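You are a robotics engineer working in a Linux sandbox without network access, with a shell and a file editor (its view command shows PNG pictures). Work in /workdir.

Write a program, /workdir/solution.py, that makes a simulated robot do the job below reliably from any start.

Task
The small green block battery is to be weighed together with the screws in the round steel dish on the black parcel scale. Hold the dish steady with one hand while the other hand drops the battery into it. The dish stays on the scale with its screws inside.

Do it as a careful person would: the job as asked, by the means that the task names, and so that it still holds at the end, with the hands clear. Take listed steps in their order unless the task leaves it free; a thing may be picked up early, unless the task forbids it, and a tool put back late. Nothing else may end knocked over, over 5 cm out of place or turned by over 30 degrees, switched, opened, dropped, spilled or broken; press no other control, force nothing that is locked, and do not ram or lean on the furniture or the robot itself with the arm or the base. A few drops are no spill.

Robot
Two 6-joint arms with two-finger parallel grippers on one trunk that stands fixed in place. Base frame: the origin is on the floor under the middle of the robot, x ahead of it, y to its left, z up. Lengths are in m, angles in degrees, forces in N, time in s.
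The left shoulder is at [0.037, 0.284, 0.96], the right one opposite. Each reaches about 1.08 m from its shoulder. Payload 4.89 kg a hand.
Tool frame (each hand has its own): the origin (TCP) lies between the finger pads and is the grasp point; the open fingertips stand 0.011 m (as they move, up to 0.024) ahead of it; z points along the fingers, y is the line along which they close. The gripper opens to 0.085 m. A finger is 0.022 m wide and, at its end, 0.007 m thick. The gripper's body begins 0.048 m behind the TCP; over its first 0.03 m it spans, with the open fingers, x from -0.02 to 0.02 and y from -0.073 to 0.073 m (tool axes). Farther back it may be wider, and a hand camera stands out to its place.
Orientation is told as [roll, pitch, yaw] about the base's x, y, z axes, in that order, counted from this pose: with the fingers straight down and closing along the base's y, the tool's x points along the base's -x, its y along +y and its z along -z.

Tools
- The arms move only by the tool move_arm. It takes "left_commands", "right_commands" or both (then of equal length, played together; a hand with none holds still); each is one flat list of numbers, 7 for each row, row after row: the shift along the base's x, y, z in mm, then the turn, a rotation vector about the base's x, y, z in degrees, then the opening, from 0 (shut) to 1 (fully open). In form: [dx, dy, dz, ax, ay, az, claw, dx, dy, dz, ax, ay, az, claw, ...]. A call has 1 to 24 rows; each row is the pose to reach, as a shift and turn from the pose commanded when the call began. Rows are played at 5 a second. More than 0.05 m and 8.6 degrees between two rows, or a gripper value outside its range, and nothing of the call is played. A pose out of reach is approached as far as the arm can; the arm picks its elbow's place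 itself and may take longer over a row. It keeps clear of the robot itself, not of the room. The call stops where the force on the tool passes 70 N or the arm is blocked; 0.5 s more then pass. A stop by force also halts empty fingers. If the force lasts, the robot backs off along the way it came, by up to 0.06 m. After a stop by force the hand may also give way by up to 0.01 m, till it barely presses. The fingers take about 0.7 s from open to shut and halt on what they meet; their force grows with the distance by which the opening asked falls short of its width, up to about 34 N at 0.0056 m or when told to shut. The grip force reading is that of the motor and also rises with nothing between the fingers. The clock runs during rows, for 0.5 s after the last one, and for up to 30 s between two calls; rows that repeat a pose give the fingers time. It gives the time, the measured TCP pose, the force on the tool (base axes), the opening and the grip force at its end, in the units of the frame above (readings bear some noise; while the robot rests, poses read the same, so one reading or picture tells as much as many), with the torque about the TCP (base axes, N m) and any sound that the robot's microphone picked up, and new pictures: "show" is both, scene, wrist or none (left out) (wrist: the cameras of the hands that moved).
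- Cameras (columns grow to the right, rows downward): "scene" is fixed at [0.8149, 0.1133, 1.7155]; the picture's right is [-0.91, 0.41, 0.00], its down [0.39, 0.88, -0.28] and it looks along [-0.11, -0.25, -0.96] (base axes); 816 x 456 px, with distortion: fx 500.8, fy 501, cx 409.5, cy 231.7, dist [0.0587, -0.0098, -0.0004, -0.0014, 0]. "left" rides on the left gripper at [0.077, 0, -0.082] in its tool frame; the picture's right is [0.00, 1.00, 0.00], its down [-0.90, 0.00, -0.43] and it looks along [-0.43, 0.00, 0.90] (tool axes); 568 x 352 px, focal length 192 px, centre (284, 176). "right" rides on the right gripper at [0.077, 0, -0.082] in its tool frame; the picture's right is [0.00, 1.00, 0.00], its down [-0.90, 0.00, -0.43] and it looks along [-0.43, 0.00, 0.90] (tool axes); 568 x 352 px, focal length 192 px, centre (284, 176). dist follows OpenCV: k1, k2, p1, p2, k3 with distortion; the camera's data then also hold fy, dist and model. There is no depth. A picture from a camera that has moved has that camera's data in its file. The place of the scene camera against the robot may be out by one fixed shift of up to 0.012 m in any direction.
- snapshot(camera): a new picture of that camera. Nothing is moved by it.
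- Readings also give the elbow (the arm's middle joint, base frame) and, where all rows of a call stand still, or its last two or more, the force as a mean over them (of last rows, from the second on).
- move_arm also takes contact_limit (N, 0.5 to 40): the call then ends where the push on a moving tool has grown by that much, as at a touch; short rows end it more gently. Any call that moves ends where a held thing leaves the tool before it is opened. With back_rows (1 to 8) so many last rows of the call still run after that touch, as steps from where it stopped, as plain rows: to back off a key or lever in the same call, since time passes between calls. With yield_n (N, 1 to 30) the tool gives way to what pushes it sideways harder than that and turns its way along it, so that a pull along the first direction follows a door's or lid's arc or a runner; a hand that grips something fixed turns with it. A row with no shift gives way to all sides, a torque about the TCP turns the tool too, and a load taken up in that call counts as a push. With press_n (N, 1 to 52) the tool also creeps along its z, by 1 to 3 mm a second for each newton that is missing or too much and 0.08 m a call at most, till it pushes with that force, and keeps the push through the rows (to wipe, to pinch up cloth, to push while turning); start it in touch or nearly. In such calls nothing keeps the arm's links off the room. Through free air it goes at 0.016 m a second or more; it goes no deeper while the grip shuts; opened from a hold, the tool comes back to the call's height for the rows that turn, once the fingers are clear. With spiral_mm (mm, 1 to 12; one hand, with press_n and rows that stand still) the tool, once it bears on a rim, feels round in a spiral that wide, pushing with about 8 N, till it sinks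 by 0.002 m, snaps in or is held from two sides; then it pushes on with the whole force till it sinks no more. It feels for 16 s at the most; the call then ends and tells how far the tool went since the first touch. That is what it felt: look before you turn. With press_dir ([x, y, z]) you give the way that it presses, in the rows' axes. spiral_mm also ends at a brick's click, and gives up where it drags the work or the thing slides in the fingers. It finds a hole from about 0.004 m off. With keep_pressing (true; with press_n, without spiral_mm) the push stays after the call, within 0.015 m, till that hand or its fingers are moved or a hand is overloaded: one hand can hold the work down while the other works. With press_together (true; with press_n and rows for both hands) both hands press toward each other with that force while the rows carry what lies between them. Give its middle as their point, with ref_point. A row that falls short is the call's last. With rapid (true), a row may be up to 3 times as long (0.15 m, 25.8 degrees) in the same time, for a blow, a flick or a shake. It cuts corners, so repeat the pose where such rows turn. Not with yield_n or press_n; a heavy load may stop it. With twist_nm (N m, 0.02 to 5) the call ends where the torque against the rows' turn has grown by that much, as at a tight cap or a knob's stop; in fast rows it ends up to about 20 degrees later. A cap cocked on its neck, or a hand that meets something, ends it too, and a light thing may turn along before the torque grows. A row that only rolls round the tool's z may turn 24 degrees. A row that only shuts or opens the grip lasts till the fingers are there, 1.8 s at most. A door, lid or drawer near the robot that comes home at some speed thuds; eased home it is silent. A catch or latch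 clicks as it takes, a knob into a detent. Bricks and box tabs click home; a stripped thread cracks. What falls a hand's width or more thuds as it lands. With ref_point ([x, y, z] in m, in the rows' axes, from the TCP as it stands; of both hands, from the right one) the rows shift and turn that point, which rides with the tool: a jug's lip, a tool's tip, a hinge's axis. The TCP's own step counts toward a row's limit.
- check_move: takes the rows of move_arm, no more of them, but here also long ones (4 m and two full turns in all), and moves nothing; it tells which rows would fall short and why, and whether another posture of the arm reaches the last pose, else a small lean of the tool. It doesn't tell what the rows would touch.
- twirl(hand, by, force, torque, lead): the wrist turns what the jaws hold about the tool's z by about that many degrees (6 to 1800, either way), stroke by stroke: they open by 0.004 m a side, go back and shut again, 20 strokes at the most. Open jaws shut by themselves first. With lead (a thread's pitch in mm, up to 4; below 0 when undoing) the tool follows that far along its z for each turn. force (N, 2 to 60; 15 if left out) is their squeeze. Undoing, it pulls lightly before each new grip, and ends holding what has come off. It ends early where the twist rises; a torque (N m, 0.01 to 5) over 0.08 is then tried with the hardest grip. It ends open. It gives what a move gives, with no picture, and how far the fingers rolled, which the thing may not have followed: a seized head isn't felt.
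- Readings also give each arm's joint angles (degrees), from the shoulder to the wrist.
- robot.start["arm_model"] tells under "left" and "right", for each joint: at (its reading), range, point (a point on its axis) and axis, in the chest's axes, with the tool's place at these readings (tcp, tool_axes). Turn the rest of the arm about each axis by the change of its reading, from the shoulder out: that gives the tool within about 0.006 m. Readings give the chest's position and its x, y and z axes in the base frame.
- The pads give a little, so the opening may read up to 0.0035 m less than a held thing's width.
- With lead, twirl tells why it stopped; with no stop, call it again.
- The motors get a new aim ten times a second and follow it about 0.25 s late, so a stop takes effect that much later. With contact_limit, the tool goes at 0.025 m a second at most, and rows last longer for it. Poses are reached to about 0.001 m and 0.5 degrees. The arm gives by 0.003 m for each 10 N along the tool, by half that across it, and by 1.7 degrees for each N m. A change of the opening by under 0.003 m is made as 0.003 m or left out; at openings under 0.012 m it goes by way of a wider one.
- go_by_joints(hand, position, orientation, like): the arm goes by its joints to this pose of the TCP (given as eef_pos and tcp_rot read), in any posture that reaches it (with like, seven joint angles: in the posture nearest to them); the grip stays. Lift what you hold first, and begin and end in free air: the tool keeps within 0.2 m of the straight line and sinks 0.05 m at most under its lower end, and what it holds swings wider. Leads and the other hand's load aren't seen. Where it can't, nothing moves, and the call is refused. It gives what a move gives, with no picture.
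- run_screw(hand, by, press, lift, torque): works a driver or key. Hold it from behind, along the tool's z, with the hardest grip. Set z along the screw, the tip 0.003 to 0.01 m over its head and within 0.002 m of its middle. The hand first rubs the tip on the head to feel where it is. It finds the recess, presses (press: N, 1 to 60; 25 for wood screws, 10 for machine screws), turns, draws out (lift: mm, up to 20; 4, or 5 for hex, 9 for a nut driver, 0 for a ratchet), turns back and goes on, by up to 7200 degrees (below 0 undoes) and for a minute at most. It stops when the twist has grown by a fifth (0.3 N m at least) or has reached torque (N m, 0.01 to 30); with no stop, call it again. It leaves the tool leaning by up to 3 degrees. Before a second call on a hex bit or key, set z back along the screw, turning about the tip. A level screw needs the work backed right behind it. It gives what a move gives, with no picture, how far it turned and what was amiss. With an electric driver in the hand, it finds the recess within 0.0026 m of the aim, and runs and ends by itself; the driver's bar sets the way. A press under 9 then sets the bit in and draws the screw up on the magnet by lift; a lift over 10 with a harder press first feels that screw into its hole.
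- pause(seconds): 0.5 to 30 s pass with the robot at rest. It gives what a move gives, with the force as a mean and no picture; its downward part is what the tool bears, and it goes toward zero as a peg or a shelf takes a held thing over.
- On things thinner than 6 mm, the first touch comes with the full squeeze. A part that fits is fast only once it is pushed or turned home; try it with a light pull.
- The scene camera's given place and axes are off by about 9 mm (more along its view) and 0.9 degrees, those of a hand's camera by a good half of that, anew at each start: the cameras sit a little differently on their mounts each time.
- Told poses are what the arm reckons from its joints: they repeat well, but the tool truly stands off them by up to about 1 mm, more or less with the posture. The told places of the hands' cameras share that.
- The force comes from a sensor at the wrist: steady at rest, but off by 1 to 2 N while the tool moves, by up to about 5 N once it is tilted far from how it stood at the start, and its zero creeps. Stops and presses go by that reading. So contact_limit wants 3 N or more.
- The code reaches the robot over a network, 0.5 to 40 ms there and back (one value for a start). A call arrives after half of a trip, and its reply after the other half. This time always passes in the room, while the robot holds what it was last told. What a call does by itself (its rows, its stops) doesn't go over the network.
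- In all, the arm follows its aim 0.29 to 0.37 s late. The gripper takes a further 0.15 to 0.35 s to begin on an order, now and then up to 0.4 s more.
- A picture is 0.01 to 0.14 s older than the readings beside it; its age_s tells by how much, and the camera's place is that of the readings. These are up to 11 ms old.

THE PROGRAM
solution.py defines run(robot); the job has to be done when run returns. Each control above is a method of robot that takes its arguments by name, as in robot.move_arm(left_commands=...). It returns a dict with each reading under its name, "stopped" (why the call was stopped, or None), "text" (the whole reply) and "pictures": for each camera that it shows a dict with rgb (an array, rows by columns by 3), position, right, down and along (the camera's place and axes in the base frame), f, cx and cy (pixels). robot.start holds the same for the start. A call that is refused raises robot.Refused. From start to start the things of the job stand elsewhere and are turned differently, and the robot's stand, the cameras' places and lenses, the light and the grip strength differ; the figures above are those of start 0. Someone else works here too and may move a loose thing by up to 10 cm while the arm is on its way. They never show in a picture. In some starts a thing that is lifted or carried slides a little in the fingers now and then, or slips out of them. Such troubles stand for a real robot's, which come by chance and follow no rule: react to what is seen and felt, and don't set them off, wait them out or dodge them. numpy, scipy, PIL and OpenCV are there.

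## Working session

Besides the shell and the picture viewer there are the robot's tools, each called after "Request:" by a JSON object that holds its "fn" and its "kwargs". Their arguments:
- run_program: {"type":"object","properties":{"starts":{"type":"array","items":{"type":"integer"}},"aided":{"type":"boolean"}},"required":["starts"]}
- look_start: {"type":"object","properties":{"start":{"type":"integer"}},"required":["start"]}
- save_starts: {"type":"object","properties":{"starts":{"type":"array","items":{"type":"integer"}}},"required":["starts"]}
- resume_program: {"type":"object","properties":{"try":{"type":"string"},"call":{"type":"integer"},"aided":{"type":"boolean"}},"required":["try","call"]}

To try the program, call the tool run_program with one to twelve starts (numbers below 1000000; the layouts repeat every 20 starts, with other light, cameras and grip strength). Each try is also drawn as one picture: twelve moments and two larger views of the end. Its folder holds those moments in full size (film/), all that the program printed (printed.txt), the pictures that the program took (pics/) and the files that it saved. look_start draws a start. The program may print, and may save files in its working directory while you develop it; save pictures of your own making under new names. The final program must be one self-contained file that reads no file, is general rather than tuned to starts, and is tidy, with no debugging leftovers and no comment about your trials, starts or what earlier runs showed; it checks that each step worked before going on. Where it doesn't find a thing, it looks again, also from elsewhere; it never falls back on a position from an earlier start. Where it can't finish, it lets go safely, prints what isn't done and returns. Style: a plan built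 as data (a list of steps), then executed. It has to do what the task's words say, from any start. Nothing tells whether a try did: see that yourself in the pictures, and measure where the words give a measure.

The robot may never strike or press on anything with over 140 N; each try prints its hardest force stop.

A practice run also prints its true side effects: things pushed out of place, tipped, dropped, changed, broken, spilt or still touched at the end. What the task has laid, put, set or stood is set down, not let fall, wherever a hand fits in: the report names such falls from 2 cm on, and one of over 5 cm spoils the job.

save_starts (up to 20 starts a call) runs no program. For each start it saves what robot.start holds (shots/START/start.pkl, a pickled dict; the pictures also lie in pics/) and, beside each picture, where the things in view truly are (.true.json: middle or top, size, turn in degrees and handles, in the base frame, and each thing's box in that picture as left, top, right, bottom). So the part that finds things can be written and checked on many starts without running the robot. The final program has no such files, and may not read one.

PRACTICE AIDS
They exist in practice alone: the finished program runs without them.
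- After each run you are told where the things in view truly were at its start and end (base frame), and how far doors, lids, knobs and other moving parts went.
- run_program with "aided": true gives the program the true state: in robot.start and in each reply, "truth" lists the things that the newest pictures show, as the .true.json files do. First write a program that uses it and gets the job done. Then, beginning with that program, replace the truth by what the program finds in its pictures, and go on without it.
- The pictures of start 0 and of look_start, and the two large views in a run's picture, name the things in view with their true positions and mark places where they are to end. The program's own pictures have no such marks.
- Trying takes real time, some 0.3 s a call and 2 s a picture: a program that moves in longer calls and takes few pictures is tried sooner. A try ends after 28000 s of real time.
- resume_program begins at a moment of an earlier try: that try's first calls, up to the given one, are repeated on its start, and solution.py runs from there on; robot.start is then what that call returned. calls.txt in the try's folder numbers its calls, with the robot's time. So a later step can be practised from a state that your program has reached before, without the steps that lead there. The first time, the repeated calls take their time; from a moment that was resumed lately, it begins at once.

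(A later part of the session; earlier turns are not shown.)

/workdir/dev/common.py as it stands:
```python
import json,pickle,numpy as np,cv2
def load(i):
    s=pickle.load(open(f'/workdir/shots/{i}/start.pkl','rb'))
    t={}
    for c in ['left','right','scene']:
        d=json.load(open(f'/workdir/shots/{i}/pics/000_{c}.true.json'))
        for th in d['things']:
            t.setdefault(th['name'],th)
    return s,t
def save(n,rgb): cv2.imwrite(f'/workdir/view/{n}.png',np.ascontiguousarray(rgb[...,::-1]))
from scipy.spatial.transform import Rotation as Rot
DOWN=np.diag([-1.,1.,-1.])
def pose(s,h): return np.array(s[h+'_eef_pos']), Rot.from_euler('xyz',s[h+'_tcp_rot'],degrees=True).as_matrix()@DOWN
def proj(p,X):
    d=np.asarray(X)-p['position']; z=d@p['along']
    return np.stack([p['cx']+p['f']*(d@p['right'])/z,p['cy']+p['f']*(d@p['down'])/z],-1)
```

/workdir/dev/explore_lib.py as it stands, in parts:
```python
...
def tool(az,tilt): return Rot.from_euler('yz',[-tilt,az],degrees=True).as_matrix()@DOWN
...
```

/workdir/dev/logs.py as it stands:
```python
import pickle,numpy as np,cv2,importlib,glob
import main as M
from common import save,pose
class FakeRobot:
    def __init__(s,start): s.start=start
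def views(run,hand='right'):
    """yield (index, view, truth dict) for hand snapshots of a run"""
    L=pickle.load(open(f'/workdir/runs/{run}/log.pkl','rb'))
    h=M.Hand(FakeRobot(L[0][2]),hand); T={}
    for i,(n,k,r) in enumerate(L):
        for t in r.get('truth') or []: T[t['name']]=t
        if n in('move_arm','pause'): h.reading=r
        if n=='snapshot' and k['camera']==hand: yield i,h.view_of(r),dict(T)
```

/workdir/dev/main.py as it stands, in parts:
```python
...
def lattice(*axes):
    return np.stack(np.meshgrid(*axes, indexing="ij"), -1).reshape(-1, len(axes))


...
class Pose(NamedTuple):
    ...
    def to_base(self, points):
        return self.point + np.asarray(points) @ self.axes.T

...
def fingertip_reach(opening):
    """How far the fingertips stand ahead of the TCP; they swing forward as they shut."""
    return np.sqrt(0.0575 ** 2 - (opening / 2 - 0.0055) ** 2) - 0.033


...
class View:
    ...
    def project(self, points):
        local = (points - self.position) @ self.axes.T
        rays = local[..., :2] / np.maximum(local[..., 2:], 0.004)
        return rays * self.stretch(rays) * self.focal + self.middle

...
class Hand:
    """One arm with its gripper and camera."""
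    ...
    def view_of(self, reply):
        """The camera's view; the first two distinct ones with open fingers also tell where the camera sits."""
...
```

Request:
{"fn": "run_program", "kwargs": {"starts": [2,3,4,5,6,8,9,11], "aided": true}}

```text
start 2: the program ran to its end; ended at 78 s after 47 calls; force stops 0; side effects: none; picture: runs/007_start2/film.png
truly, at the start (base frame, m): steel parts dish middle [0.898, 0.05, 0.789], turned -90.0 degrees; block battery middle [0.984, -0.299, 0.774], turned -178.0 degrees
truly, at the end (base frame, m): steel parts dish middle [0.897, 0.051, 0.789], turned -91.0 degrees; block battery middle [0.871, 0.064, 0.791], turned 119.0 degrees; parcel scale tare button middle [0.794, -0.005, 0.769], slid to -0.0 (shut 0.0, open 0.002); case screw middle [0.881, 0.038, 0.786], turned 3.0 degrees; case screw middle [0.907, 0.071, 0.786], turned -71.0 degrees; case screw middle [0.916, 0.032, 0.786], turned 124.0 degrees; parcel scale middle [0.88, 0.05, 0.759], turned -90.0 degrees; hard drive middle [1.092, 0.115, 0.76], turned -89.0 degrees; patch lead middle [1.103, 0.309, 0.753]; hard drive middle [1.093, -0.016, 0.76], turned -91.0 degrees; hard drive middle [1.092, -0.145, 0.76], turned -89.0 degrees; right patch plug middle [1.168, 0.21, 0.757], turned -90.0 degrees; cross screwdriver middle [1.035, -0.305, 0.765], turned -87.0 degrees
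truly, parts that move: parcel scale tare button slides from 0 (shut) to 2 (open) mm: -0 at the start, -0 to -0 on the way, -0 at the end; dock clone button slides from 0 (shut) to 2 (open) mm: -0 at the start, -0 to -0 on the way, -0 at the end; label print button slides from 0 (shut) to 2 (open) mm: -0 at the start, -0 to -0 on the way, -0 at the end; cable test button slides from 0 (shut) to 2 (open) mm: -0 at the start, -0 to -0 on the way, -0 at the end; dock erase button slides from 0 (shut) to 2 (open) mm: -0 at the start, -0 to -0 on the way, -0 at the end; dock test button slides from 0 (shut) to 2 (open) mm: -0 at the start, -0 to -0 on the way, -0 at the end
       find_screws [[-19.0, -12.0], [8.0, 19.0], [19.0, -18.0]] 0.0s
       fit_battery ([0.9847, -0.3, 0.771], 3.7, (0.0255, 0.017, 0.0445), 0.93, 'err', ([0.7, -1.0, -1.5], -178.0, 0)) 0.2s
       grasp az 4 width 0.0170 tilt 25 spare 0.091 release cost 1.78 spare 0.081 [-0.033  0.013  0.014] 2.0s
       fit_battery ([0.9851, -0.3001, 0.7702], 3.2, (0.0255, 0.017, 0.0445), 0.93, 'err', ([1.1, -1.1, -2.3], -178.0, 0)) 0.3s
       grasp az 3 width 0.0170 tilt 25 spare 0.090 release cost 1.78 spare 0.081 [-0.033  0.013  0.014] 1.9s
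       fit_battery ([0.9879, -0.3004, 0.7679], -0.1, (0.0255, 0.017, 0.0445), 0.88, 'err', ([3.9, -1.4, -4.6], -178.0, 0)) 0.0s
   #24 34.1 right [0.9453, -0.1871, 0.876] [0.0, -25.0, 15.7] F [0.4, 0.6, 0.4] o 0.0 elb 57.3 stopped in row 10 (right hand): the held thing left the tool; the comm ['heard: thud']
Could not carry the battery over the dish: the battery slipped out of the fingers.
       fit_battery ([0.9643, -0.2009, 0.7573], 161.5, (0.0445, 0.0255, 0.017), 0.97, 'err', ([-0.7, -0.9, -0.2], 72.0, 90)) 0.2s
       grasp az -18 width 0.0255 tilt 30 spare 0.092 release cost 3.39 spare 0.100 [-0.033  0.008  0.005] 7.1s
       fit_battery ([0.9639, -0.201, 0.7584], -18.7, (0.0445, 0.0255, 0.017), 0.96, 'err', ([-1.1, -1.0, 0.9], 72.0, 90)) 0.5s
       grasp az -19 width 0.0255 tilt 30 spare 0.093 release cost 3.39 spare 0.100 [-0.033  0.008  0.005] 7.4s
       fit_battery ([0.9641, -0.201, 0.7582], -18.8, (0.0445, 0.0255, 0.017), 0.94, 'err', ([-0.9, -1.0, 0.7], 72.0, 90)) 0.0s
Done: the battery lies in the dish on the scale.

start 3: the program ran to its end; ended at 50 s after 36 calls; force stops 0; side effects: none; picture: runs/007_start3/film.png
truly, at the start (base frame, m): steel parts dish middle [0.948, 0.05, 0.789], turned -90.0 degrees; block battery middle [0.882, -0.293, 0.774], turned -90.0 degrees; parcel scale tare button middle [0.844, -0.005, 0.769], slid to -0.0 (shut 0.0, open 0.002)
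truly, at the end (base frame, m): steel parts dish middle [0.947, 0.05, 0.789], turned -91.0 degrees; block battery middle [0.923, 0.014, 0.806], turned -33.0 degrees; parcel scale tare button middle [0.844, -0.005, 0.769], slid to -0.0 (shut 0.0, open 0.002); case screw middle [0.929, 0.038, 0.786], turned 9.0 degrees; case screw middle [0.957, 0.07, 0.786], turned -71.0 degrees; case screw middle [0.967, 0.032, 0.786], turned 124.0 degrees; parcel scale middle [0.93, 0.05, 0.759], turned -90.0 degrees; hard drive middle [1.142, 0.115, 0.76], turned -89.0 degrees; hard drive middle [1.142, -0.145, 0.76], turned -89.0 degrees; patch lead middle [1.153, 0.309, 0.753]; hard drive middle [1.143, -0.016, 0.76], turned -91.0 degrees; cross screwdriver middle [1.085, -0.305, 0.765], turned -86.0 degrees; right patch plug middle [1.218, 0.21, 0.757], turned -90.0 degrees
truly, parts that move: parcel scale tare button slides from 0 (shut) to 2 (open) mm: -0 at the start, -0 to -0 on the way, -0 at the end; label print button slides from 0 (shut) to 2 (open) mm: -0 at the start, -0 to -0 on the way, -0 at the end; cable test button slides from 0 (shut) to 2 (open) mm: -0 at the start, -0 to -0 on the way, -0 at the end; dock test button slides from 0 (shut) to 2 (open) mm: -0 at the start, -0 to -0 on the way, -0 at the end; dock erase button slides from 0 (shut) to 2 (open) mm: -0 at the start, -0 to -0 on the way, -0 at the end; dock clone button slides from 0 (shut) to 2 (open) mm: -0 at the start, -0 to -0 on the way, -0 at the end
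       find_screws [[-22.0, -12.0], [9.0, 20.0], [19.0, -18.0]] 0.0s
       fit_battery ([0.8849, -0.2941, 0.7713], 88.9, (0.0255, 0.017, 0.0445), 0.76, 'err', ([2.9, -1.1, -1.2], -90.0, 0)) 0.4s
       grasp az -1 width 0.0255 tilt 20 spare 0.172 release cost 1.55 spare 0.025 [-0.023 -0.038  0.014] 1.2s
       fit_battery ([0.8848, -0.2941, 0.7703], 88.5, (0.0255, 0.017, 0.0445), 0.94, 'err', ([2.8, -1.1, -2.2], -90.0, 0)) 0.6s
       grasp az -1 width 0.0255 tilt 20 spare 0.172 release cost 1.55 spare 0.025 [-0.023 -0.038  0.014] 1.2s
       fit_battery ([0.8845, -0.2941, 0.7706], 87.0, (0.0255, 0.017, 0.0445), 0.95, 'err', ([2.5, -1.1, -1.9], -90.0, 0)) 0.0s
Done: the battery lies in the dish on the scale.

start 4: the program ran to its end; ended at 48 s after 36 calls; force stops 0; side effects: none; picture: runs/007_start4/film.png
truly, at the start (base frame, m): steel parts dish middle [0.948, 0.1, 0.789], turned -90.0 degrees; block battery middle [0.847, -0.207, 0.774], turned -85.0 degrees; parcel scale tare button middle [0.844, 0.045, 0.769], slid to -0.0 (shut 0.0, open 0.002)
truly, at the end (base frame, m): steel parts dish middle [0.949, 0.098, 0.789], turned -89.0 degrees; block battery middle [0.93, 0.06, 0.806], turned -31.0 degrees; parcel scale tare button middle [0.844, 0.045, 0.769], slid to -0.0 (shut 0.0, open 0.002); case screw middle [0.931, 0.086, 0.786], turned 11.0 degrees; case screw middle [0.958, 0.118, 0.786], turned -69.0 degrees; parcel scale middle [0.93, 0.1, 0.759], turned -90.0 degrees; case screw middle [0.969, 0.08, 0.786], turned 126.0 degrees; hard drive middle [1.142, 0.165, 0.76], turned -89.0 degrees; cross screwdriver middle [1.085, -0.255, 0.765], turned -86.0 degrees; hard drive middle [1.142, -0.095, 0.76],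 turned -89.0 degrees; hard drive middle [1.143, 0.034, 0.76], turned -91.0 degrees; patch lead middle [1.153, 0.359, 0.753]; right patch plug middle [1.218, 0.26, 0.757], turned -90.0 degrees
truly, parts that move: parcel scale tare button slides from 0 (shut) to 2 (open) mm: -0 at the start, -0 to -0 on the way, -0 at the end; cable test button slides from 0 (shut) to 2 (open) mm: -0 at the start, -0 to -0 on the way, -0 at the end; label print button slides from 0 (shut) to 2 (open) mm: -0 at the start, -0 to -0 on the way, -0 at the end; dock clone button slides from 0 (shut) to 2 (open) mm: -0 at the start, -0 to -0 on the way, -0 at the end; dock test button slides from 0 (shut) to 2 (open) mm: -0 at the start, -0 to -0 on the way, -0 at the end; dock erase button slides from 0 (shut) to 2 (open) mm: -0 at the start, -0 to -0 on the way, -0 at the end
       find_screws [[-23.0, -12.0], [5.0, 19.0], [8.0, -8.0], [17.0, -17.0]] 0.0s
       fit_battery ([0.8475, -0.2074, 0.7723], 94.6, (0.0255, 0.017, 0.0445), 0.87, 'err', ([0.5, -0.4, -0.2], -85.0, 0)) 0.3s
       grasp az 5 width 0.0255 tilt 30 spare 0.223 release cost 1.39 spare 0.029 [-0.008 -0.036  0.014] 0.5s
       fit_battery ([0.8479, -0.2072, 0.7707], 93.6, (0.0255, 0.017, 0.0445), 0.94, 'err', ([0.9, -0.2, -1.8], -85.0, 0)) 0.5s
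       grasp az 4 width 0.0255 tilt 30 spare 0.222 release cost 1.39 spare 0.029 [-0.008 -0.036  0.014] 0.5s
       fit_battery ([0.8476, -0.2071, 0.7712], 94.9, (0.0255, 0.017, 0.0445), 0.96, 'err', ([0.6, -0.1, -1.3], -85.0, 0)) 0.0s
Done: the battery lies in the dish on the scale.

start 5: the program ran to its end; ended at 39 s after 61 calls; force stops 0; side effects: none; picture: runs/007_start5/film.png
truly, at the start (base frame, m): steel parts dish middle [0.948, 0.1, 0.789], turned -90.0 degrees; block battery middle [1.029, -0.015, 0.774], turned 0.0 degrees; parcel scale tare button middle [0.844, 0.045, 0.769], slid to -0.0 (shut 0.0, open 0.002); parcel scale middle [0.93, 0.1, 0.759], turned -90.0 degrees
truly, at the end (base frame, m): steel parts dish middle [0.95, 0.1, 0.789], turned -89.0 degrees; block battery middle [1.029, -0.015, 0.774], turned 0.0 degrees; parcel scale tare button middle [0.844, 0.045, 0.769], slid to -0.0 (shut 0.0, open 0.002); case screw middle [0.959, 0.12, 0.786], turned -69.0 degrees; case screw middle [0.933, 0.087, 0.786], turned 11.0 degrees; parcel scale middle [0.93, 0.1, 0.759], turned -90.0 degrees; case screw middle [0.971, 0.082, 0.786], turned 126.0 degrees; cross screwdriver middle [1.085, -0.255, 0.765], turned -86.0 degrees; hard drive middle [1.142, -0.095, 0.76], turned -89.0 degrees; hard drive middle [1.143, 0.034, 0.76], turned -91.0 degrees; usb stick middle [1.15, -0.27, 0.754], turned -80.0 degrees; hard drive middle [1.142, 0.165, 0.76], turned -89.0 degrees; dock clone button middle [1.209, -0.185, 0.777], slid to -0.0 (shut 0.0, open 0.002); patch lead middle [1.153, 0.359, 0.753]; dock test button middle [1.209, -0.23, 0.777], slid to -0.0 (shut 0.0, open 0.002); dock erase button middle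 [1.209, -0.275, 0.777], slid to -0.0 (shut 0.0, open 0.002)
truly, parts that move: parcel scale tare button slides from 0 (shut) to 2 (open) mm: -0 at the start, -0 to -0 on the way, -0 at the end; label print button slides from 0 (shut) to 2 (open) mm: -0 at the start, -0 to -0 on the way, -0 at the end; dock clone button slides from 0 (shut) to 2 (open) mm: -0 at the start, -0 to -0 on the way, -0 at the end; cable test button slides from 0 (shut) to 2 (open) mm: -0 at the start, -0 to -0 on the way, -0 at the end; dock test button slides from 0 (shut) to 2 (open) mm: -0 at the start, -0 to -0 on the way, -0 at the end; dock erase button slides from 0 (shut) to 2 (open) mm: -0 at the start, -0 to -0 on the way, -0 at the end
       find_screws [[-19.0, -11.0], [8.0, 21.0], [18.0, -16.0]] 0.0s
       fit_battery ([1.0289, -0.0148, 0.7712], 9.8, (0.0255, 0.017, 0.0445), 0.86, 'err', ([-0.1, 0.2, -1.3], 0.0, 0)) 0.2s
Could not pick up the battery: no grasp of the battery is in reach.
       fit_battery ([1.0285, -0.0152, 0.7714], 8.3, (0.0255, 0.017, 0.0445), 0.86, 'err', ([-0.5, -0.2, -1.1], 0.0, 0)) 0.2s
Could not pick up the battery: no grasp of the battery is in reach.
       fit_battery ([1.0286, -0.015, 0.7711], 9.6, (0.0255, 0.017, 0.0445), 0.86, 'err', ([-0.4, -0.0, -1.4], 0.0, 0)) 0.2s
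Could not pick up the battery: no grasp of the battery is in reach.
       fit_battery ([1.0284, -0.0151, 0.7712], 9.6, (0.0255, 0.017, 0.0445), 0.86, 'err', ([-0.6, -0.1, -1.3], 0.0, 0)) 0.2s
Could not pick up the battery: no grasp of the battery is in reach.
       fit_battery ([1.0286, -0.0149, 0.7712], 10.2, (0.0255, 0.017, 0.0445), 0.85, 'err', ([-0.4, 0.1, -1.3], 0.0, 0)) 0.2s
Could not pick up the battery: no grasp of the battery is in reach.
       fit_battery ([1.0287, -0.0149, 0.7713], 9.5, (0.0255, 0.017, 0.0445), 0.86, 'err', ([-0.3, 0.1, -1.2], 0.0, 0)) 0.2s
Could not pick up the battery: no grasp of the battery is in reach.
       fit_battery ([1.0286, -0.0151, 0.7712], 9.7, (0.0255, 0.017, 0.0445), 0.85, 'err', ([-0.4, -0.1, -1.3], 0.0, 0)) 0.2s
Could not pick up the battery: no grasp of the battery is in reach.
       fit_battery ([1.0288, -0.0151, 0.7712], 10.0, (0.0255, 0.017, 0.0445), 0.85, 'err', ([-0.2, -0.1, -1.3], 0.0, 0)) 0.2s
Could not pick up the battery: no grasp of the battery is in reach.
       fit_battery ([1.0286, -0.0149, 0.7712], 9.9, (0.0255, 0.017, 0.0445), 0.86, 'err', ([-0.4, 0.1, -1.3], 0.0, 0)) 0.2s
Could not pick up the battery: no grasp of the battery is in reach.
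       fit_battery ([1.0285, -0.0149, 0.7712], 9.3, (0.0255, 0.017, 0.0445), 0.86, 'err', ([-0.5, 0.1, -1.3], 0.0, 0)) 0.2s
Could not pick up the battery: no grasp of the battery is in reach.
       fit_battery ([1.0289, -0.0148, 0.771], 10.3, (0.0255, 0.017, 0.0445), 0.85, 'err', ([-0.1, 0.2, -1.5], 0.0, 0)) 0.2s
Could not pick up the battery: no grasp of the battery is in reach.
Not done: pick up the battery; carry the battery over the dish; drop the battery into the dish; see the battery lie in the dish; let go of the dish; check the result.

start 6: the program ran to its end; ended at 49 s after 36 calls; force stops 0; side effects: none; picture: runs/007_start6/film.png
truly, at the start (base frame, m): steel parts dish middle [0.948, 0.1, 0.789], turned -90.0 degrees; block battery middle [1.017, -0.325, 0.774], turned 179.0 degrees
truly, at the end (base frame, m): steel parts dish middle [0.947, 0.101, 0.789], turned -91.0 degrees; block battery middle [0.938, 0.066, 0.806], turned -135.0 degrees; parcel scale tare button middle [0.844, 0.045, 0.769], slid to -0.0 (shut 0.0, open 0.002); case screw middle [0.928, 0.089, 0.786], turned 9.0 degrees; case screw middle [0.957, 0.121, 0.786], turned -71.0 degrees; case screw middle [0.965, 0.082, 0.786], turned 123.0 degrees; parcel scale middle [0.93, 0.1, 0.759], turned -90.0 degrees; hard drive middle [1.142, 0.165, 0.76], turned -89.0 degrees; hard drive middle [1.142, -0.095, 0.76], turned -89.0 degrees; cross screwdriver middle [1.085, -0.255, 0.765], turned -86.0 degrees; hard drive middle [1.143, 0.034, 0.76], turned -91.0 degrees; patch lead middle [1.153, 0.359, 0.753]
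truly, parts that move: parcel scale tare button slides from 0 (shut) to 2 (open) mm: -0 at the start, -0 to -0 on the way, -0 at the end; label print button slides from 0 (shut) to 2 (open) mm: -0 at the start, -0 to -0 on the way, -0 at the end; cable test button slides from 0 (shut) to 2 (open) mm: -0 at the start, -0 to -0 on the way, -0 at the end; dock clone button slides from 0 (shut) to 2 (open) mm: -0 at the start, -0 to -0 on the way, -0 at the end; dock erase button slides from 0 (shut) to 2 (open) mm: -0 at the start, -0 to -0 on the way, -0 at the end; dock test button slides from 0 (shut) to 2 (open) mm: -0 at the start, -0 to -0 on the way, -0 at the end
       find_screws [[-20.0, -10.0], [8.0, 20.0], [19.0, -17.0]] 0.0s
       fit_battery ([1.0186, -0.3253, 0.7714], 178.5, (0.0255, 0.017, 0.0445), 0.94, 'err', ([1.6, -0.3, -1.1], 179.0, 0)) 0.3s
       grasp az -2 width 0.0170 tilt 30 spare 0.074 release cost 0.88 spare 0.029 [-0.008 -0.036  0.014] 0.5s
       fit_battery ([1.0185, -0.3252, 0.7719], 179.2, (0.0255, 0.017, 0.0445), 0.96, 'err', ([1.5, -0.2, -0.6], 179.0, 0)) 0.4s
       grasp az -1 width 0.0170 tilt 30 spare 0.075 release cost 0.88 spare 0.029 [-0.008 -0.036  0.014] 0.5s
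       fit_battery ([1.0198, -0.3252, 0.7712], 178.7, (0.0255, 0.017, 0.0445), 0.94, 'err', ([2.8, -0.2, -1.3], 179.0, 0)) 0.0s
Done: the battery lies in the dish on the scale.

start 8: the program ran to its end; ended at 63 s after 47 calls; force stops 0; side effects: none; picture: runs/007_start8/film.png
truly, at the start (base frame, m): steel parts dish middle [0.998, 0.1, 0.789], turned -90.0 degrees; block battery middle [0.896, -0.193, 0.774], turned -75.0 degrees
truly, at the end (base frame, m): steel parts dish middle [0.999, 0.1, 0.789], turned -89.0 degrees; block battery middle [0.969, 0.069, 0.806], turned -46.0 degrees; parcel scale tare button middle [0.894, 0.045, 0.769], slid to -0.0 (shut 0.0, open 0.002); case screw middle [1.009, 0.12, 0.786], turned -69.0 degrees; case screw middle [0.982, 0.088, 0.786], turned 12.0 degrees; parcel scale middle [0.98, 0.1, 0.759], turned -90.0 degrees; case screw middle [1.02, 0.082, 0.786], turned 126.0 degrees; hard drive middle [1.192, 0.165, 0.76], turned -89.0 degrees; cross screwdriver middle [1.135, -0.255, 0.765], turned -86.0 degrees; patch lead middle [1.203, 0.359, 0.753]; hard drive middle [1.192, -0.095, 0.76], turned -89.0 degrees; hard drive middle [1.193, 0.034, 0.76], turned -91.0 degrees
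truly, parts that move: parcel scale tare button slides from 0 (shut) to 2 (open) mm: -0 at the start, -0 to -0 on the way, -0 at the end; label print button slides from 0 (shut) to 2 (open) mm: -0 at the start, -0 to -0 on the way, -0 at the end; cable tester power switch slides from 0 (shut) to 12 (open) mm: 0 at the start, 0 to 0 on the way, 0 at the end; cable test button slides from 0 (shut) to 2 (open) mm: -0 at the start, -0 to -0 on the way, -0 at the end; dock clone button slides from 0 (shut) to 2 (open) mm: -0 at the start, -0 to -0 on the way, -0 at the end; dock test button slides from 0 (shut) to 2 (open) mm: -0 at the start, -0 to -0 on the way, -0 at the end; dock erase button slides from 0 (shut) to 2 (open) mm: -0 at the start, -0 to -0 on the way, -0 at the end
       find_screws [[-22.0, -10.0], [4.0, 16.0], [21.0, -19.0]] 0.0s
       fit_battery ([0.8986, -0.1926, 0.7709], 106.0, (0.0255, 0.017, 0.0445), 0.85, 'err', ([2.6, 0.4, -1.6], -75.0, 0)) 0.3s
       grasp az 16 width 0.0255 tilt 40 spare 0.196 release cost 2.26 spare 0.027 [-0.035 -0.031  0.013] 0.4s
       fit_battery ([0.898, -0.1926, 0.773], 105.0, (0.0255, 0.017, 0.0445), 0.96, 'err', ([2.0, 0.4, 0.5], -75.0, 0)) 0.6s
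       grasp az 15 width 0.0255 tilt 40 spare 0.197 release cost 2.26 spare 0.027 [-0.035 -0.031  0.013] 0.4s
       fit_battery ([0.8981, -0.192, 0.7728], 106.4, (0.0255, 0.017, 0.0445), 0.95, 'err', ([2.1, 1.0, 0.3], -75.0, 0)) 0.0s
   #24 32.5 right [0.9245, -0.08, 0.8724] [0.3, -40.0, 27.3] F [0.3, 0.7, 1.7] o 0.0 elb 65.9 stopped in row 9 (right hand): the held thing left the tool; the comma 
Could not carry the battery over the dish: the battery slipped out of the fingers.
       fit_battery ([0.9155, -0.1315, 0.7708], 111.0, (0.0255, 0.017, 0.0445), 0.83, 'err', ([2.5, 0.5, -1.7], -71.0, 0)) 0.3s
       grasp az 21 width 0.0255 tilt 40 spare 0.162 release cost 2.26 spare 0.027 [-0.035 -0.031  0.013] 0.5s
       fit_battery ([0.915, -0.1315, 0.7728], 106.8, (0.0255, 0.017, 0.0445), 0.95, 'err', ([2.0, 0.5, 0.3], -71.0, 0)) 0.6s
       grasp az 17 width 0.0255 tilt 40 spare 0.162 release cost 2.26 spare 0.027 [-0.035 -0.031  0.013] 0.4s
       fit_battery ([0.9152, -0.1308, 0.7728], 108.9, (0.0255, 0.017, 0.0445), 0.95, 'err', ([2.2, 1.2, 0.3], -71.0, 0)) 0.0s
Done: the battery lies in the dish on the scale.

start 9: the program ran to its end; ended at 50 s after 44 calls; force stops 0; side effects: block battery on the floor; picture: runs/007_start9/film.png
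truly, at the start (base frame, m): steel parts dish middle [0.948, 0.15, 0.789], turned -90.0 degrees; block battery middle [0.819, 0.003, 0.774], turned 81.0 degrees
truly, at the end (base frame, m): steel parts dish middle [0.947, 0.151, 0.789], turned -91.0 degrees; block battery middle [0.871, -0.118, 0.013], turned -145.0 degrees; case screw middle [0.957, 0.171, 0.786], turned -71.0 degrees; case screw middle [0.929, 0.14, 0.786], turned 9.0 degrees; parcel scale middle [0.93, 0.15, 0.759], turned -90.0 degrees; case screw middle [0.966, 0.133, 0.786], turned 124.0 degrees; parcel scale tare button middle [0.844, 0.095, 0.769], slid to -0.0 (shut 0.0, open 0.002); hard drive middle [1.142, 0.215, 0.76], turned -89.0 degrees; patch lead middle [1.153, 0.409, 0.753]; hard drive middle [1.143, 0.084, 0.76], turned -91.0 degrees
truly, parts that move: parcel scale tare button slides from 0 (shut) to 2 (open) mm: -0 at the start, -0 to -0 on the way, -0 at the end; label print button slides from 0 (shut) to 2 (open) mm: -0 at the start, -0 to -0 on the way, -0 at the end; dock clone button slides from 0 (shut) to 2 (open) mm: -0 at the start, -0 to -0 on the way, -0 at the end; cable test button slides from 0 (shut) to 2 (open) mm: -0 at the start, -0 to -0 on the way, -0 at the end; dock test button slides from 0 (shut) to 2 (open) mm: -0 at the start, -0 to -0 on the way, -0 at the end; dock erase button slides from 0 (shut) to 2 (open) mm: -0 at the start, -0 to -0 on the way, -0 at the end
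       find_screws [[-20.0, -12.0], [9.0, 19.0], [19.0, -16.0]] 0.0s
       fit_battery ([0.8207, 0.0046, 0.7692], 78.3, (0.0255, 0.017, 0.0445), 0.89, 'err', ([1.7, 1.6, -3.3], 81.0, 0)) 0.5s
       grasp az -12 width 0.0255 tilt 30 spare 0.138 release cost 1.37 spare 0.026 [-0.039 -0.026  0.014] 0.4s
       fit_battery ([0.82, 0.0033, 0.771], 84.0, (0.0255, 0.017, 0.0445), 0.93, 'err', ([1.0, 0.3, -1.5], 81.0, 0)) 0.6s
       grasp az -6 width 0.0255 tilt 40 spare 0.164 release cost 1.26 spare 0.027 [-0.022 -0.04   0.013] 0.4s
       fit_battery ([0.8199, 0.0025, 0.7719], 79.7, (0.0255, 0.017, 0.0445), 0.95, 'err', ([0.9, -0.5, -0.6], 81.0, 0)) 0.0s
   #24 31.7 right [0.8153, 0.0038, 0.8673] [-0.1, -40.1, -6.0] F [-2.2, 0.1, 0.3] o 0.0 elb 74.2 stopped in row 4 (right hand): the held thing left the tool; the comma ['heard: thud, thud']
Could not carry the battery over the dish: the battery slipped out of the fingers.
Could not find the battery: the battery is not to be seen.
Not done: find the battery; pick up the battery; carry the battery over the dish; drop the battery into the dish; see the battery lie in the dish; let go of the dish; check the result.

start 11: the program ran to its end; ended at 48 s after 36 calls; force stops 0; side effects: none; picture: runs/007_start11/film.png
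truly, at the start (base frame, m): steel parts dish middle [0.948, 0.15, 0.789], turned -90.0 degrees; block battery middle [0.982, -0.081, 0.774], turned 64.0 degrees
truly, at the end (base frame, m): steel parts dish middle [0.944, 0.149, 0.789], turned -93.0 degrees; block battery middle [0.936, 0.117, 0.806], turned 33.0 degrees; parcel scale tare button middle [0.844, 0.095, 0.769], slid to -0.0 (shut 0.0, open 0.002); case screw middle [0.955, 0.169, 0.786], turned -73.0 degrees; case screw middle [0.924, 0.138, 0.786], turned 7.0 degrees; parcel scale middle [0.93, 0.15, 0.759], turned -90.0 degrees; case screw middle [0.962, 0.13, 0.786], turned 121.0 degrees; hard drive middle [1.142, 0.215, 0.76], turned -89.0 degrees; cross screwdriver middle [1.085, -0.205, 0.765], turned -86.0 degrees; patch lead middle [1.153, 0.409, 0.753]; hard drive middle [1.142, -0.045, 0.76], turned -89.0 degrees; hard drive middle [1.143, 0.084, 0.76], turned -91.0 degrees; right patch plug middle [1.218, 0.31, 0.757], turned -90.0 degrees
truly, parts that move: parcel scale tare button slides from 0 (shut) to 2 (open) mm: -0 at the start, -0 to -0 on the way, -0 at the end; cable test button slides from 0 (shut) to 2 (open) mm: -0 at the start, -0 to -0 on the way, -0 at the end; label print button slides from 0 (shut) to 2 (open) mm: -0 at the start, -0 to -0 on the way, -0 at the end; dock clone button slides from 0 (shut) to 2 (open) mm: -0 at the start, -0 to -0 on the way, -0 at the end; dock test button slides from 0 (shut) to 2 (open) mm: -0 at the start, -0 to -0 on the way, -0 at the end; dock erase button slides from 0 (shut) to 2 (open) mm: -0 at the start, -0 to -0 on the way, -0 at the end
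       find_screws [[-19.0, -12.0], [9.0, 18.0], [19.0, -18.0]] 0.0s
       fit_battery ([0.983, -0.0821, 0.7706], 61.5, (0.0255, 0.017, 0.0445), 0.94, 'err', ([1.0, -1.1, -1.9], 64.0, 0)) 0.5s
       grasp az 62 width 0.0170 tilt 35 spare 0.043 release cost 0.74 spare 0.029 [-0.014 -0.037  0.021] 0.4s
       fit_battery ([0.9828, -0.0821, 0.7712], 63.3, (0.0255, 0.017, 0.0445), 0.95, 'err', ([0.8, -1.1, -1.3], 64.0, 0)) 0.8s
       grasp az 63 width 0.0170 tilt 35 spare 0.040 release cost 0.74 spare 0.029 [-0.014 -0.037  0.021] 0.6s
       fit_battery ([0.9827, -0.0815, 0.7713], 65.0, (0.0255, 0.017, 0.0445), 0.96, 'err', ([0.7, -0.5, -1.2], 64.0, 0)) 0.0s
Done: the battery lies in the dish on the scale.
```

View /workdir/runs/007_start9/film.png

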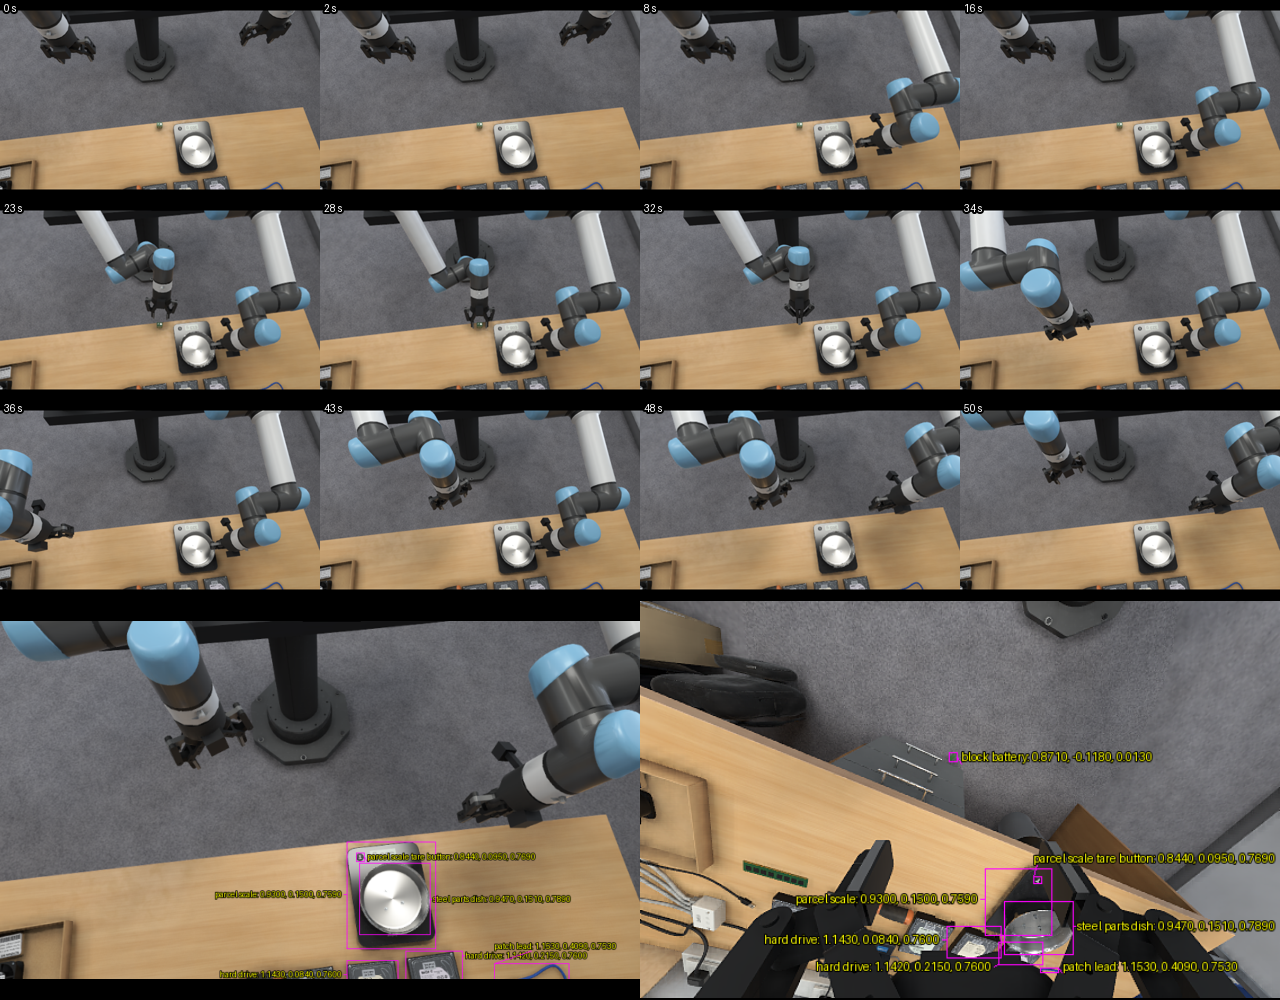

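```bash
cd /workdir/dev; cat > t7.py <<'EOF'
from logs import *
def parts(opening):
    tip,gap=M.fingertip_reach(opening),opening/2
    return [(0.011,[(gap,tip),(gap+.0075,tip),(gap+.0075,tip-.0375),(gap,tip-.0375)]),
            (0.008,[(gap+.0075,tip-.010),(gap+.013,tip-.018),(gap+.013,tip-.0375),(gap+.0075,tip-.0375)]),
            (0.0135,[(gap+.002,tip-.038),(gap+.013,tip-.038),(gap+.031,tip-.047),(.068,-.078),(.066,-.092),(.03,-.092)]),
            (0.0195,[(gap+.002,tip-.043),(gap+.013,tip-.040),(gap+.015,tip-.047),(.02,-.082),(.006,-.078)])]
def draw(im,v,tool,opening,k):
    for (x,poly),col in zip(parts(opening),((255,0,0),(0,255,0),(0,128,255),(255,255,0))):
        for side in (-1,1):
            P=np.array([(sx*x,side*y,z) for sx in(-1,1) for y,z in poly])
            px=(v.project(tool.to_base(P))+.5)*k-.5
            cv2.polylines(im,[cv2.convexHull(px.round().astype(np.int32))],True,col,1)
L=pickle.load(open('/workdir/runs/007_start4/log.pkl','rb'))
hs={h:M.Hand(FakeRobot(L[0][2]),h) for h in('left','right')}
out=[]
for i,(n,k,r) in enumerate(L):
    if n in('move_arm','pause'):
        for h in hs.values(): h.reading=r
    if n=='snapshot' and k['camera']!='scene':
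        v=hs[k['camera']].view_of(r)
        print(i,k)
        if i in (17,22,30,31,32):
            im=cv2.resize(np.clip((v.rgb/255.)**.6*255,0,255).astype(np.uint8),None,fx=1.6,fy=1.6,interpolation=cv2.INTER_CUBIC)
            for h in hs.values(): draw(im,v,h.pose,h.opening,1.6)
            out.append(im)
save('t7',np.vstack([np.hstack(out[:2]),np.hstack(out[2:4])]))
EOF
python t7.py
```

```text
2 {'camera': 'left'}
4 {'camera': 'left'}
6 {'camera': 'left'}
9 {'camera': 'left'}
13 {'camera': 'left'}
15 {'camera': 'right'}
17 {'camera': 'right'}
19 {'camera': 'right'}
22 {'camera': 'right'}
30 {'camera': 'left'}
31 {'camera': 'right'}
34 {'camera': 'left'}
```

View /workdir/view/t7.png

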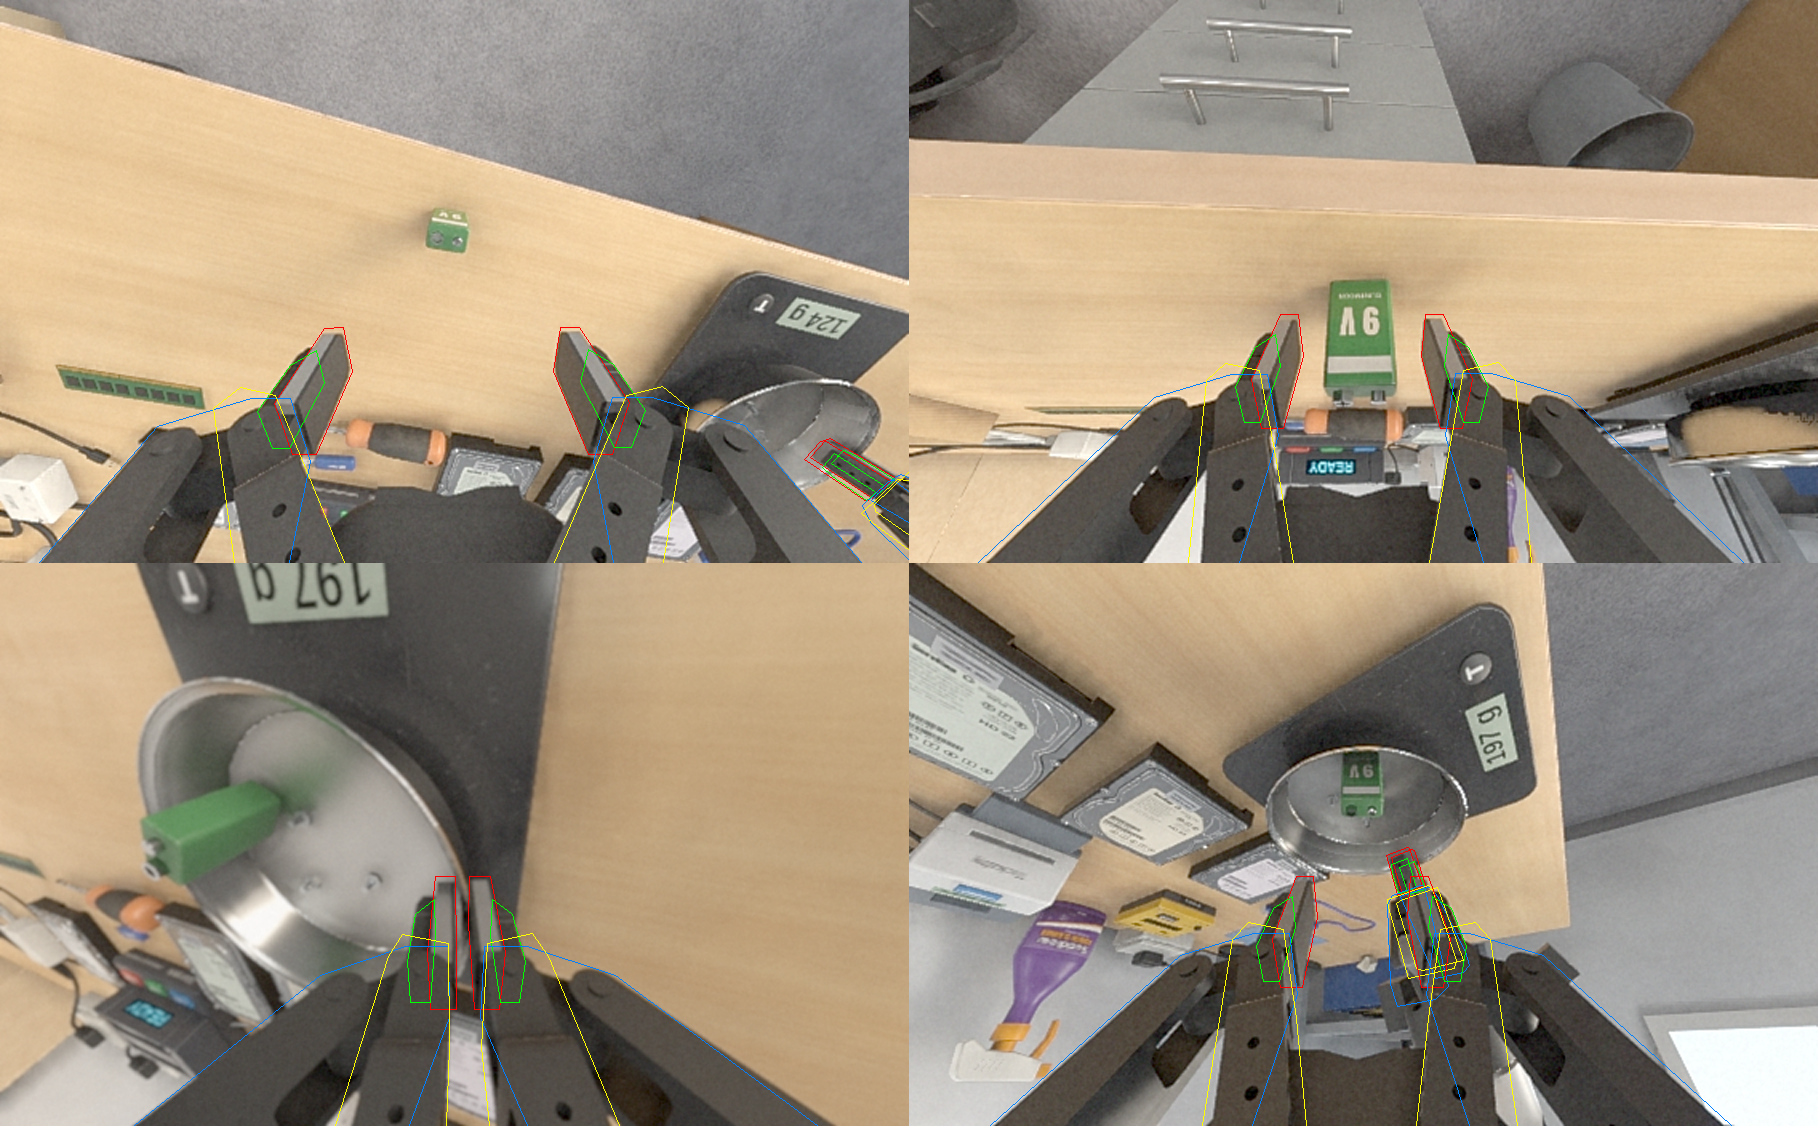

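```bash
cd /workdir/dev; cat > t8.py <<'EOF'
from logs import *
import sys
tiles=[]
for run in sorted(glob.glob('/workdir/runs/'+sys.argv[1]+'*')):
    L=pickle.load(open(run+'/log.pkl','rb'))
    dish=[t for _,_,r in L for t in r.get('truth') or [] if t['name']=='steel parts dish'][0]['centre']
    print(run[-9:],[ (L[i][2]['left_wrist_force'],L[i][2]['left_moment']) for i in (10,12)])
    row=[]
    for i,v,T in views(run.split('/')[-1],'left'):
        if i in (9,13) or (i>14 and len(row)<3):
            g=M.lattice(np.linspace(-.125,-.08,60),np.linspace(-.07,.05,160),[0])+[dish[0],dish[1],.769]
            px=v.project(g).reshape(60,160,2).astype(np.float32)
            row.append(cv2.remap(v.rgb,px[...,0],px[...,1],cv2.INTER_CUBIC)[::-1,::-1])
    while len(row)<3: row.append(row[0]*0)
    tiles.append(np.vstack(row))
save('t8',np.hstack(tiles))
EOF
python t8.py 007; python - <<'EOF'
import pickle
L=pickle.load(open('/workdir/runs/007_start9/log.pkl','rb'))
print(L[24][2]['text'][:1500]); print([k for k in L[24][2]])
EOF
```

```text
7_start11 [([1.7, 0.5, 0.8], [0.03, 0.23, -0.06]), ([2.7, 0.2, 0.7], [0.03, 0.25, 0.03])]
07_start2 [([0.3, -0.6, 0.3], [0.08, 0.04, -0.01]), ([1.5, -1.7, 1.0], [0.03, 0.15, 0.04])]
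07_start3 [([-0.5, 1.9, 1.4], [-0.18, -0.03, 0.01]), ([0.6, 1.4, 0.9], [-0.12, 0.0, 0.07])]
07_start4 [([0.5, -0.4, 1.3], [0.12, 0.12, 0.03]), ([-0.4, -1.0, 1.4], [0.23, 0.01, 0.01])]
07_start5 [([-0.1, 0.7, -0.2], [-0.1, -0.03, 0.02]), ([-1.3, 0.7, -0.1], [-0.1, -0.08, -0.09])]
07_start6 [([-0.1, -0.4, 0.7], [0.12, 0.01, 0.02]), ([0.5, -2.4, 0.9], [0.07, 0.01, 0.09])]
07_start8 [([-0.5, -0.2, -0.1], [0.04, -0.08, 0.04]), ([-0.7, -0.4, 0.0], [0.22, -0.05, 0.02])]
07_start9 [([0.7, -0.2, 0.2], [0.06, 0.09, -0.02]), ([0.8, -2.7, 1.5], [0.01, 0.04, 0.06])]
clock: 31.7
left_eef_pos: [0.9478, 0.227, 0.8177]
left_tcp_rot: [-20.0, 0.1, -0.4]
left_wrist_force: [1.2, -0.5, 1.0]
left_moment: [0.08, 0.11, 0.0]
left_opening: 0.0052
left_finger_force: 22.7
left_joint angles: [-1.5, 69.6, 0.0, 29.4, 98.2, 70.0, -2.0]
left_elbow: [0.458, 0.4241, 1.108]
right_eef_pos: [0.8153, 0.0038, 0.8673]
right_tcp_rot: [-0.1, -40.1, -6.0]
right_wrist_force: [-2.2, 0.1, 0.3]
right_moment: [0.04, -0.22, -0.03]
right_opening: 0.0
right_finger_force: 17.0
right_joint angles: [25.9, 51.6, 0.0, 74.2, 161.4, 109.9, 25.4]
right_elbow: [0.3569, -0.268, 1.2241]
right joints allow a turn about the tool's z of: [150.0, -200.0]
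chest position: [-0.0, 0.0, 0.96]
chest axes: [[1.0, 0.0, 0.0], [0.0, 1.0, 0.0], [0.0, 0.0, 1.0]]
heard: thud, thud
stopped in row 4 (right hand): the held thing left the tool; the commanded pose is now the measured one
['stopped', 'text', 'clock', 'left_eef_pos', 'left_tcp_rot', 'left_wrist_force', 'left_moment', 'left_opening', 'left_finger_force', 'left_joint angles', 'left_elbow', 'right_eef_pos', 'right_tcp_rot', 'right_wrist_force', 'right_moment', 'right_opening', 'right_finger_force', 'right_joint angles', 'right_elbow', "right joints allow a turn about the tool's z of", 'chest position', 'chest axes', 'heard', 'stopped in row 4 (right hand)', 'truth', 'pictures']
```

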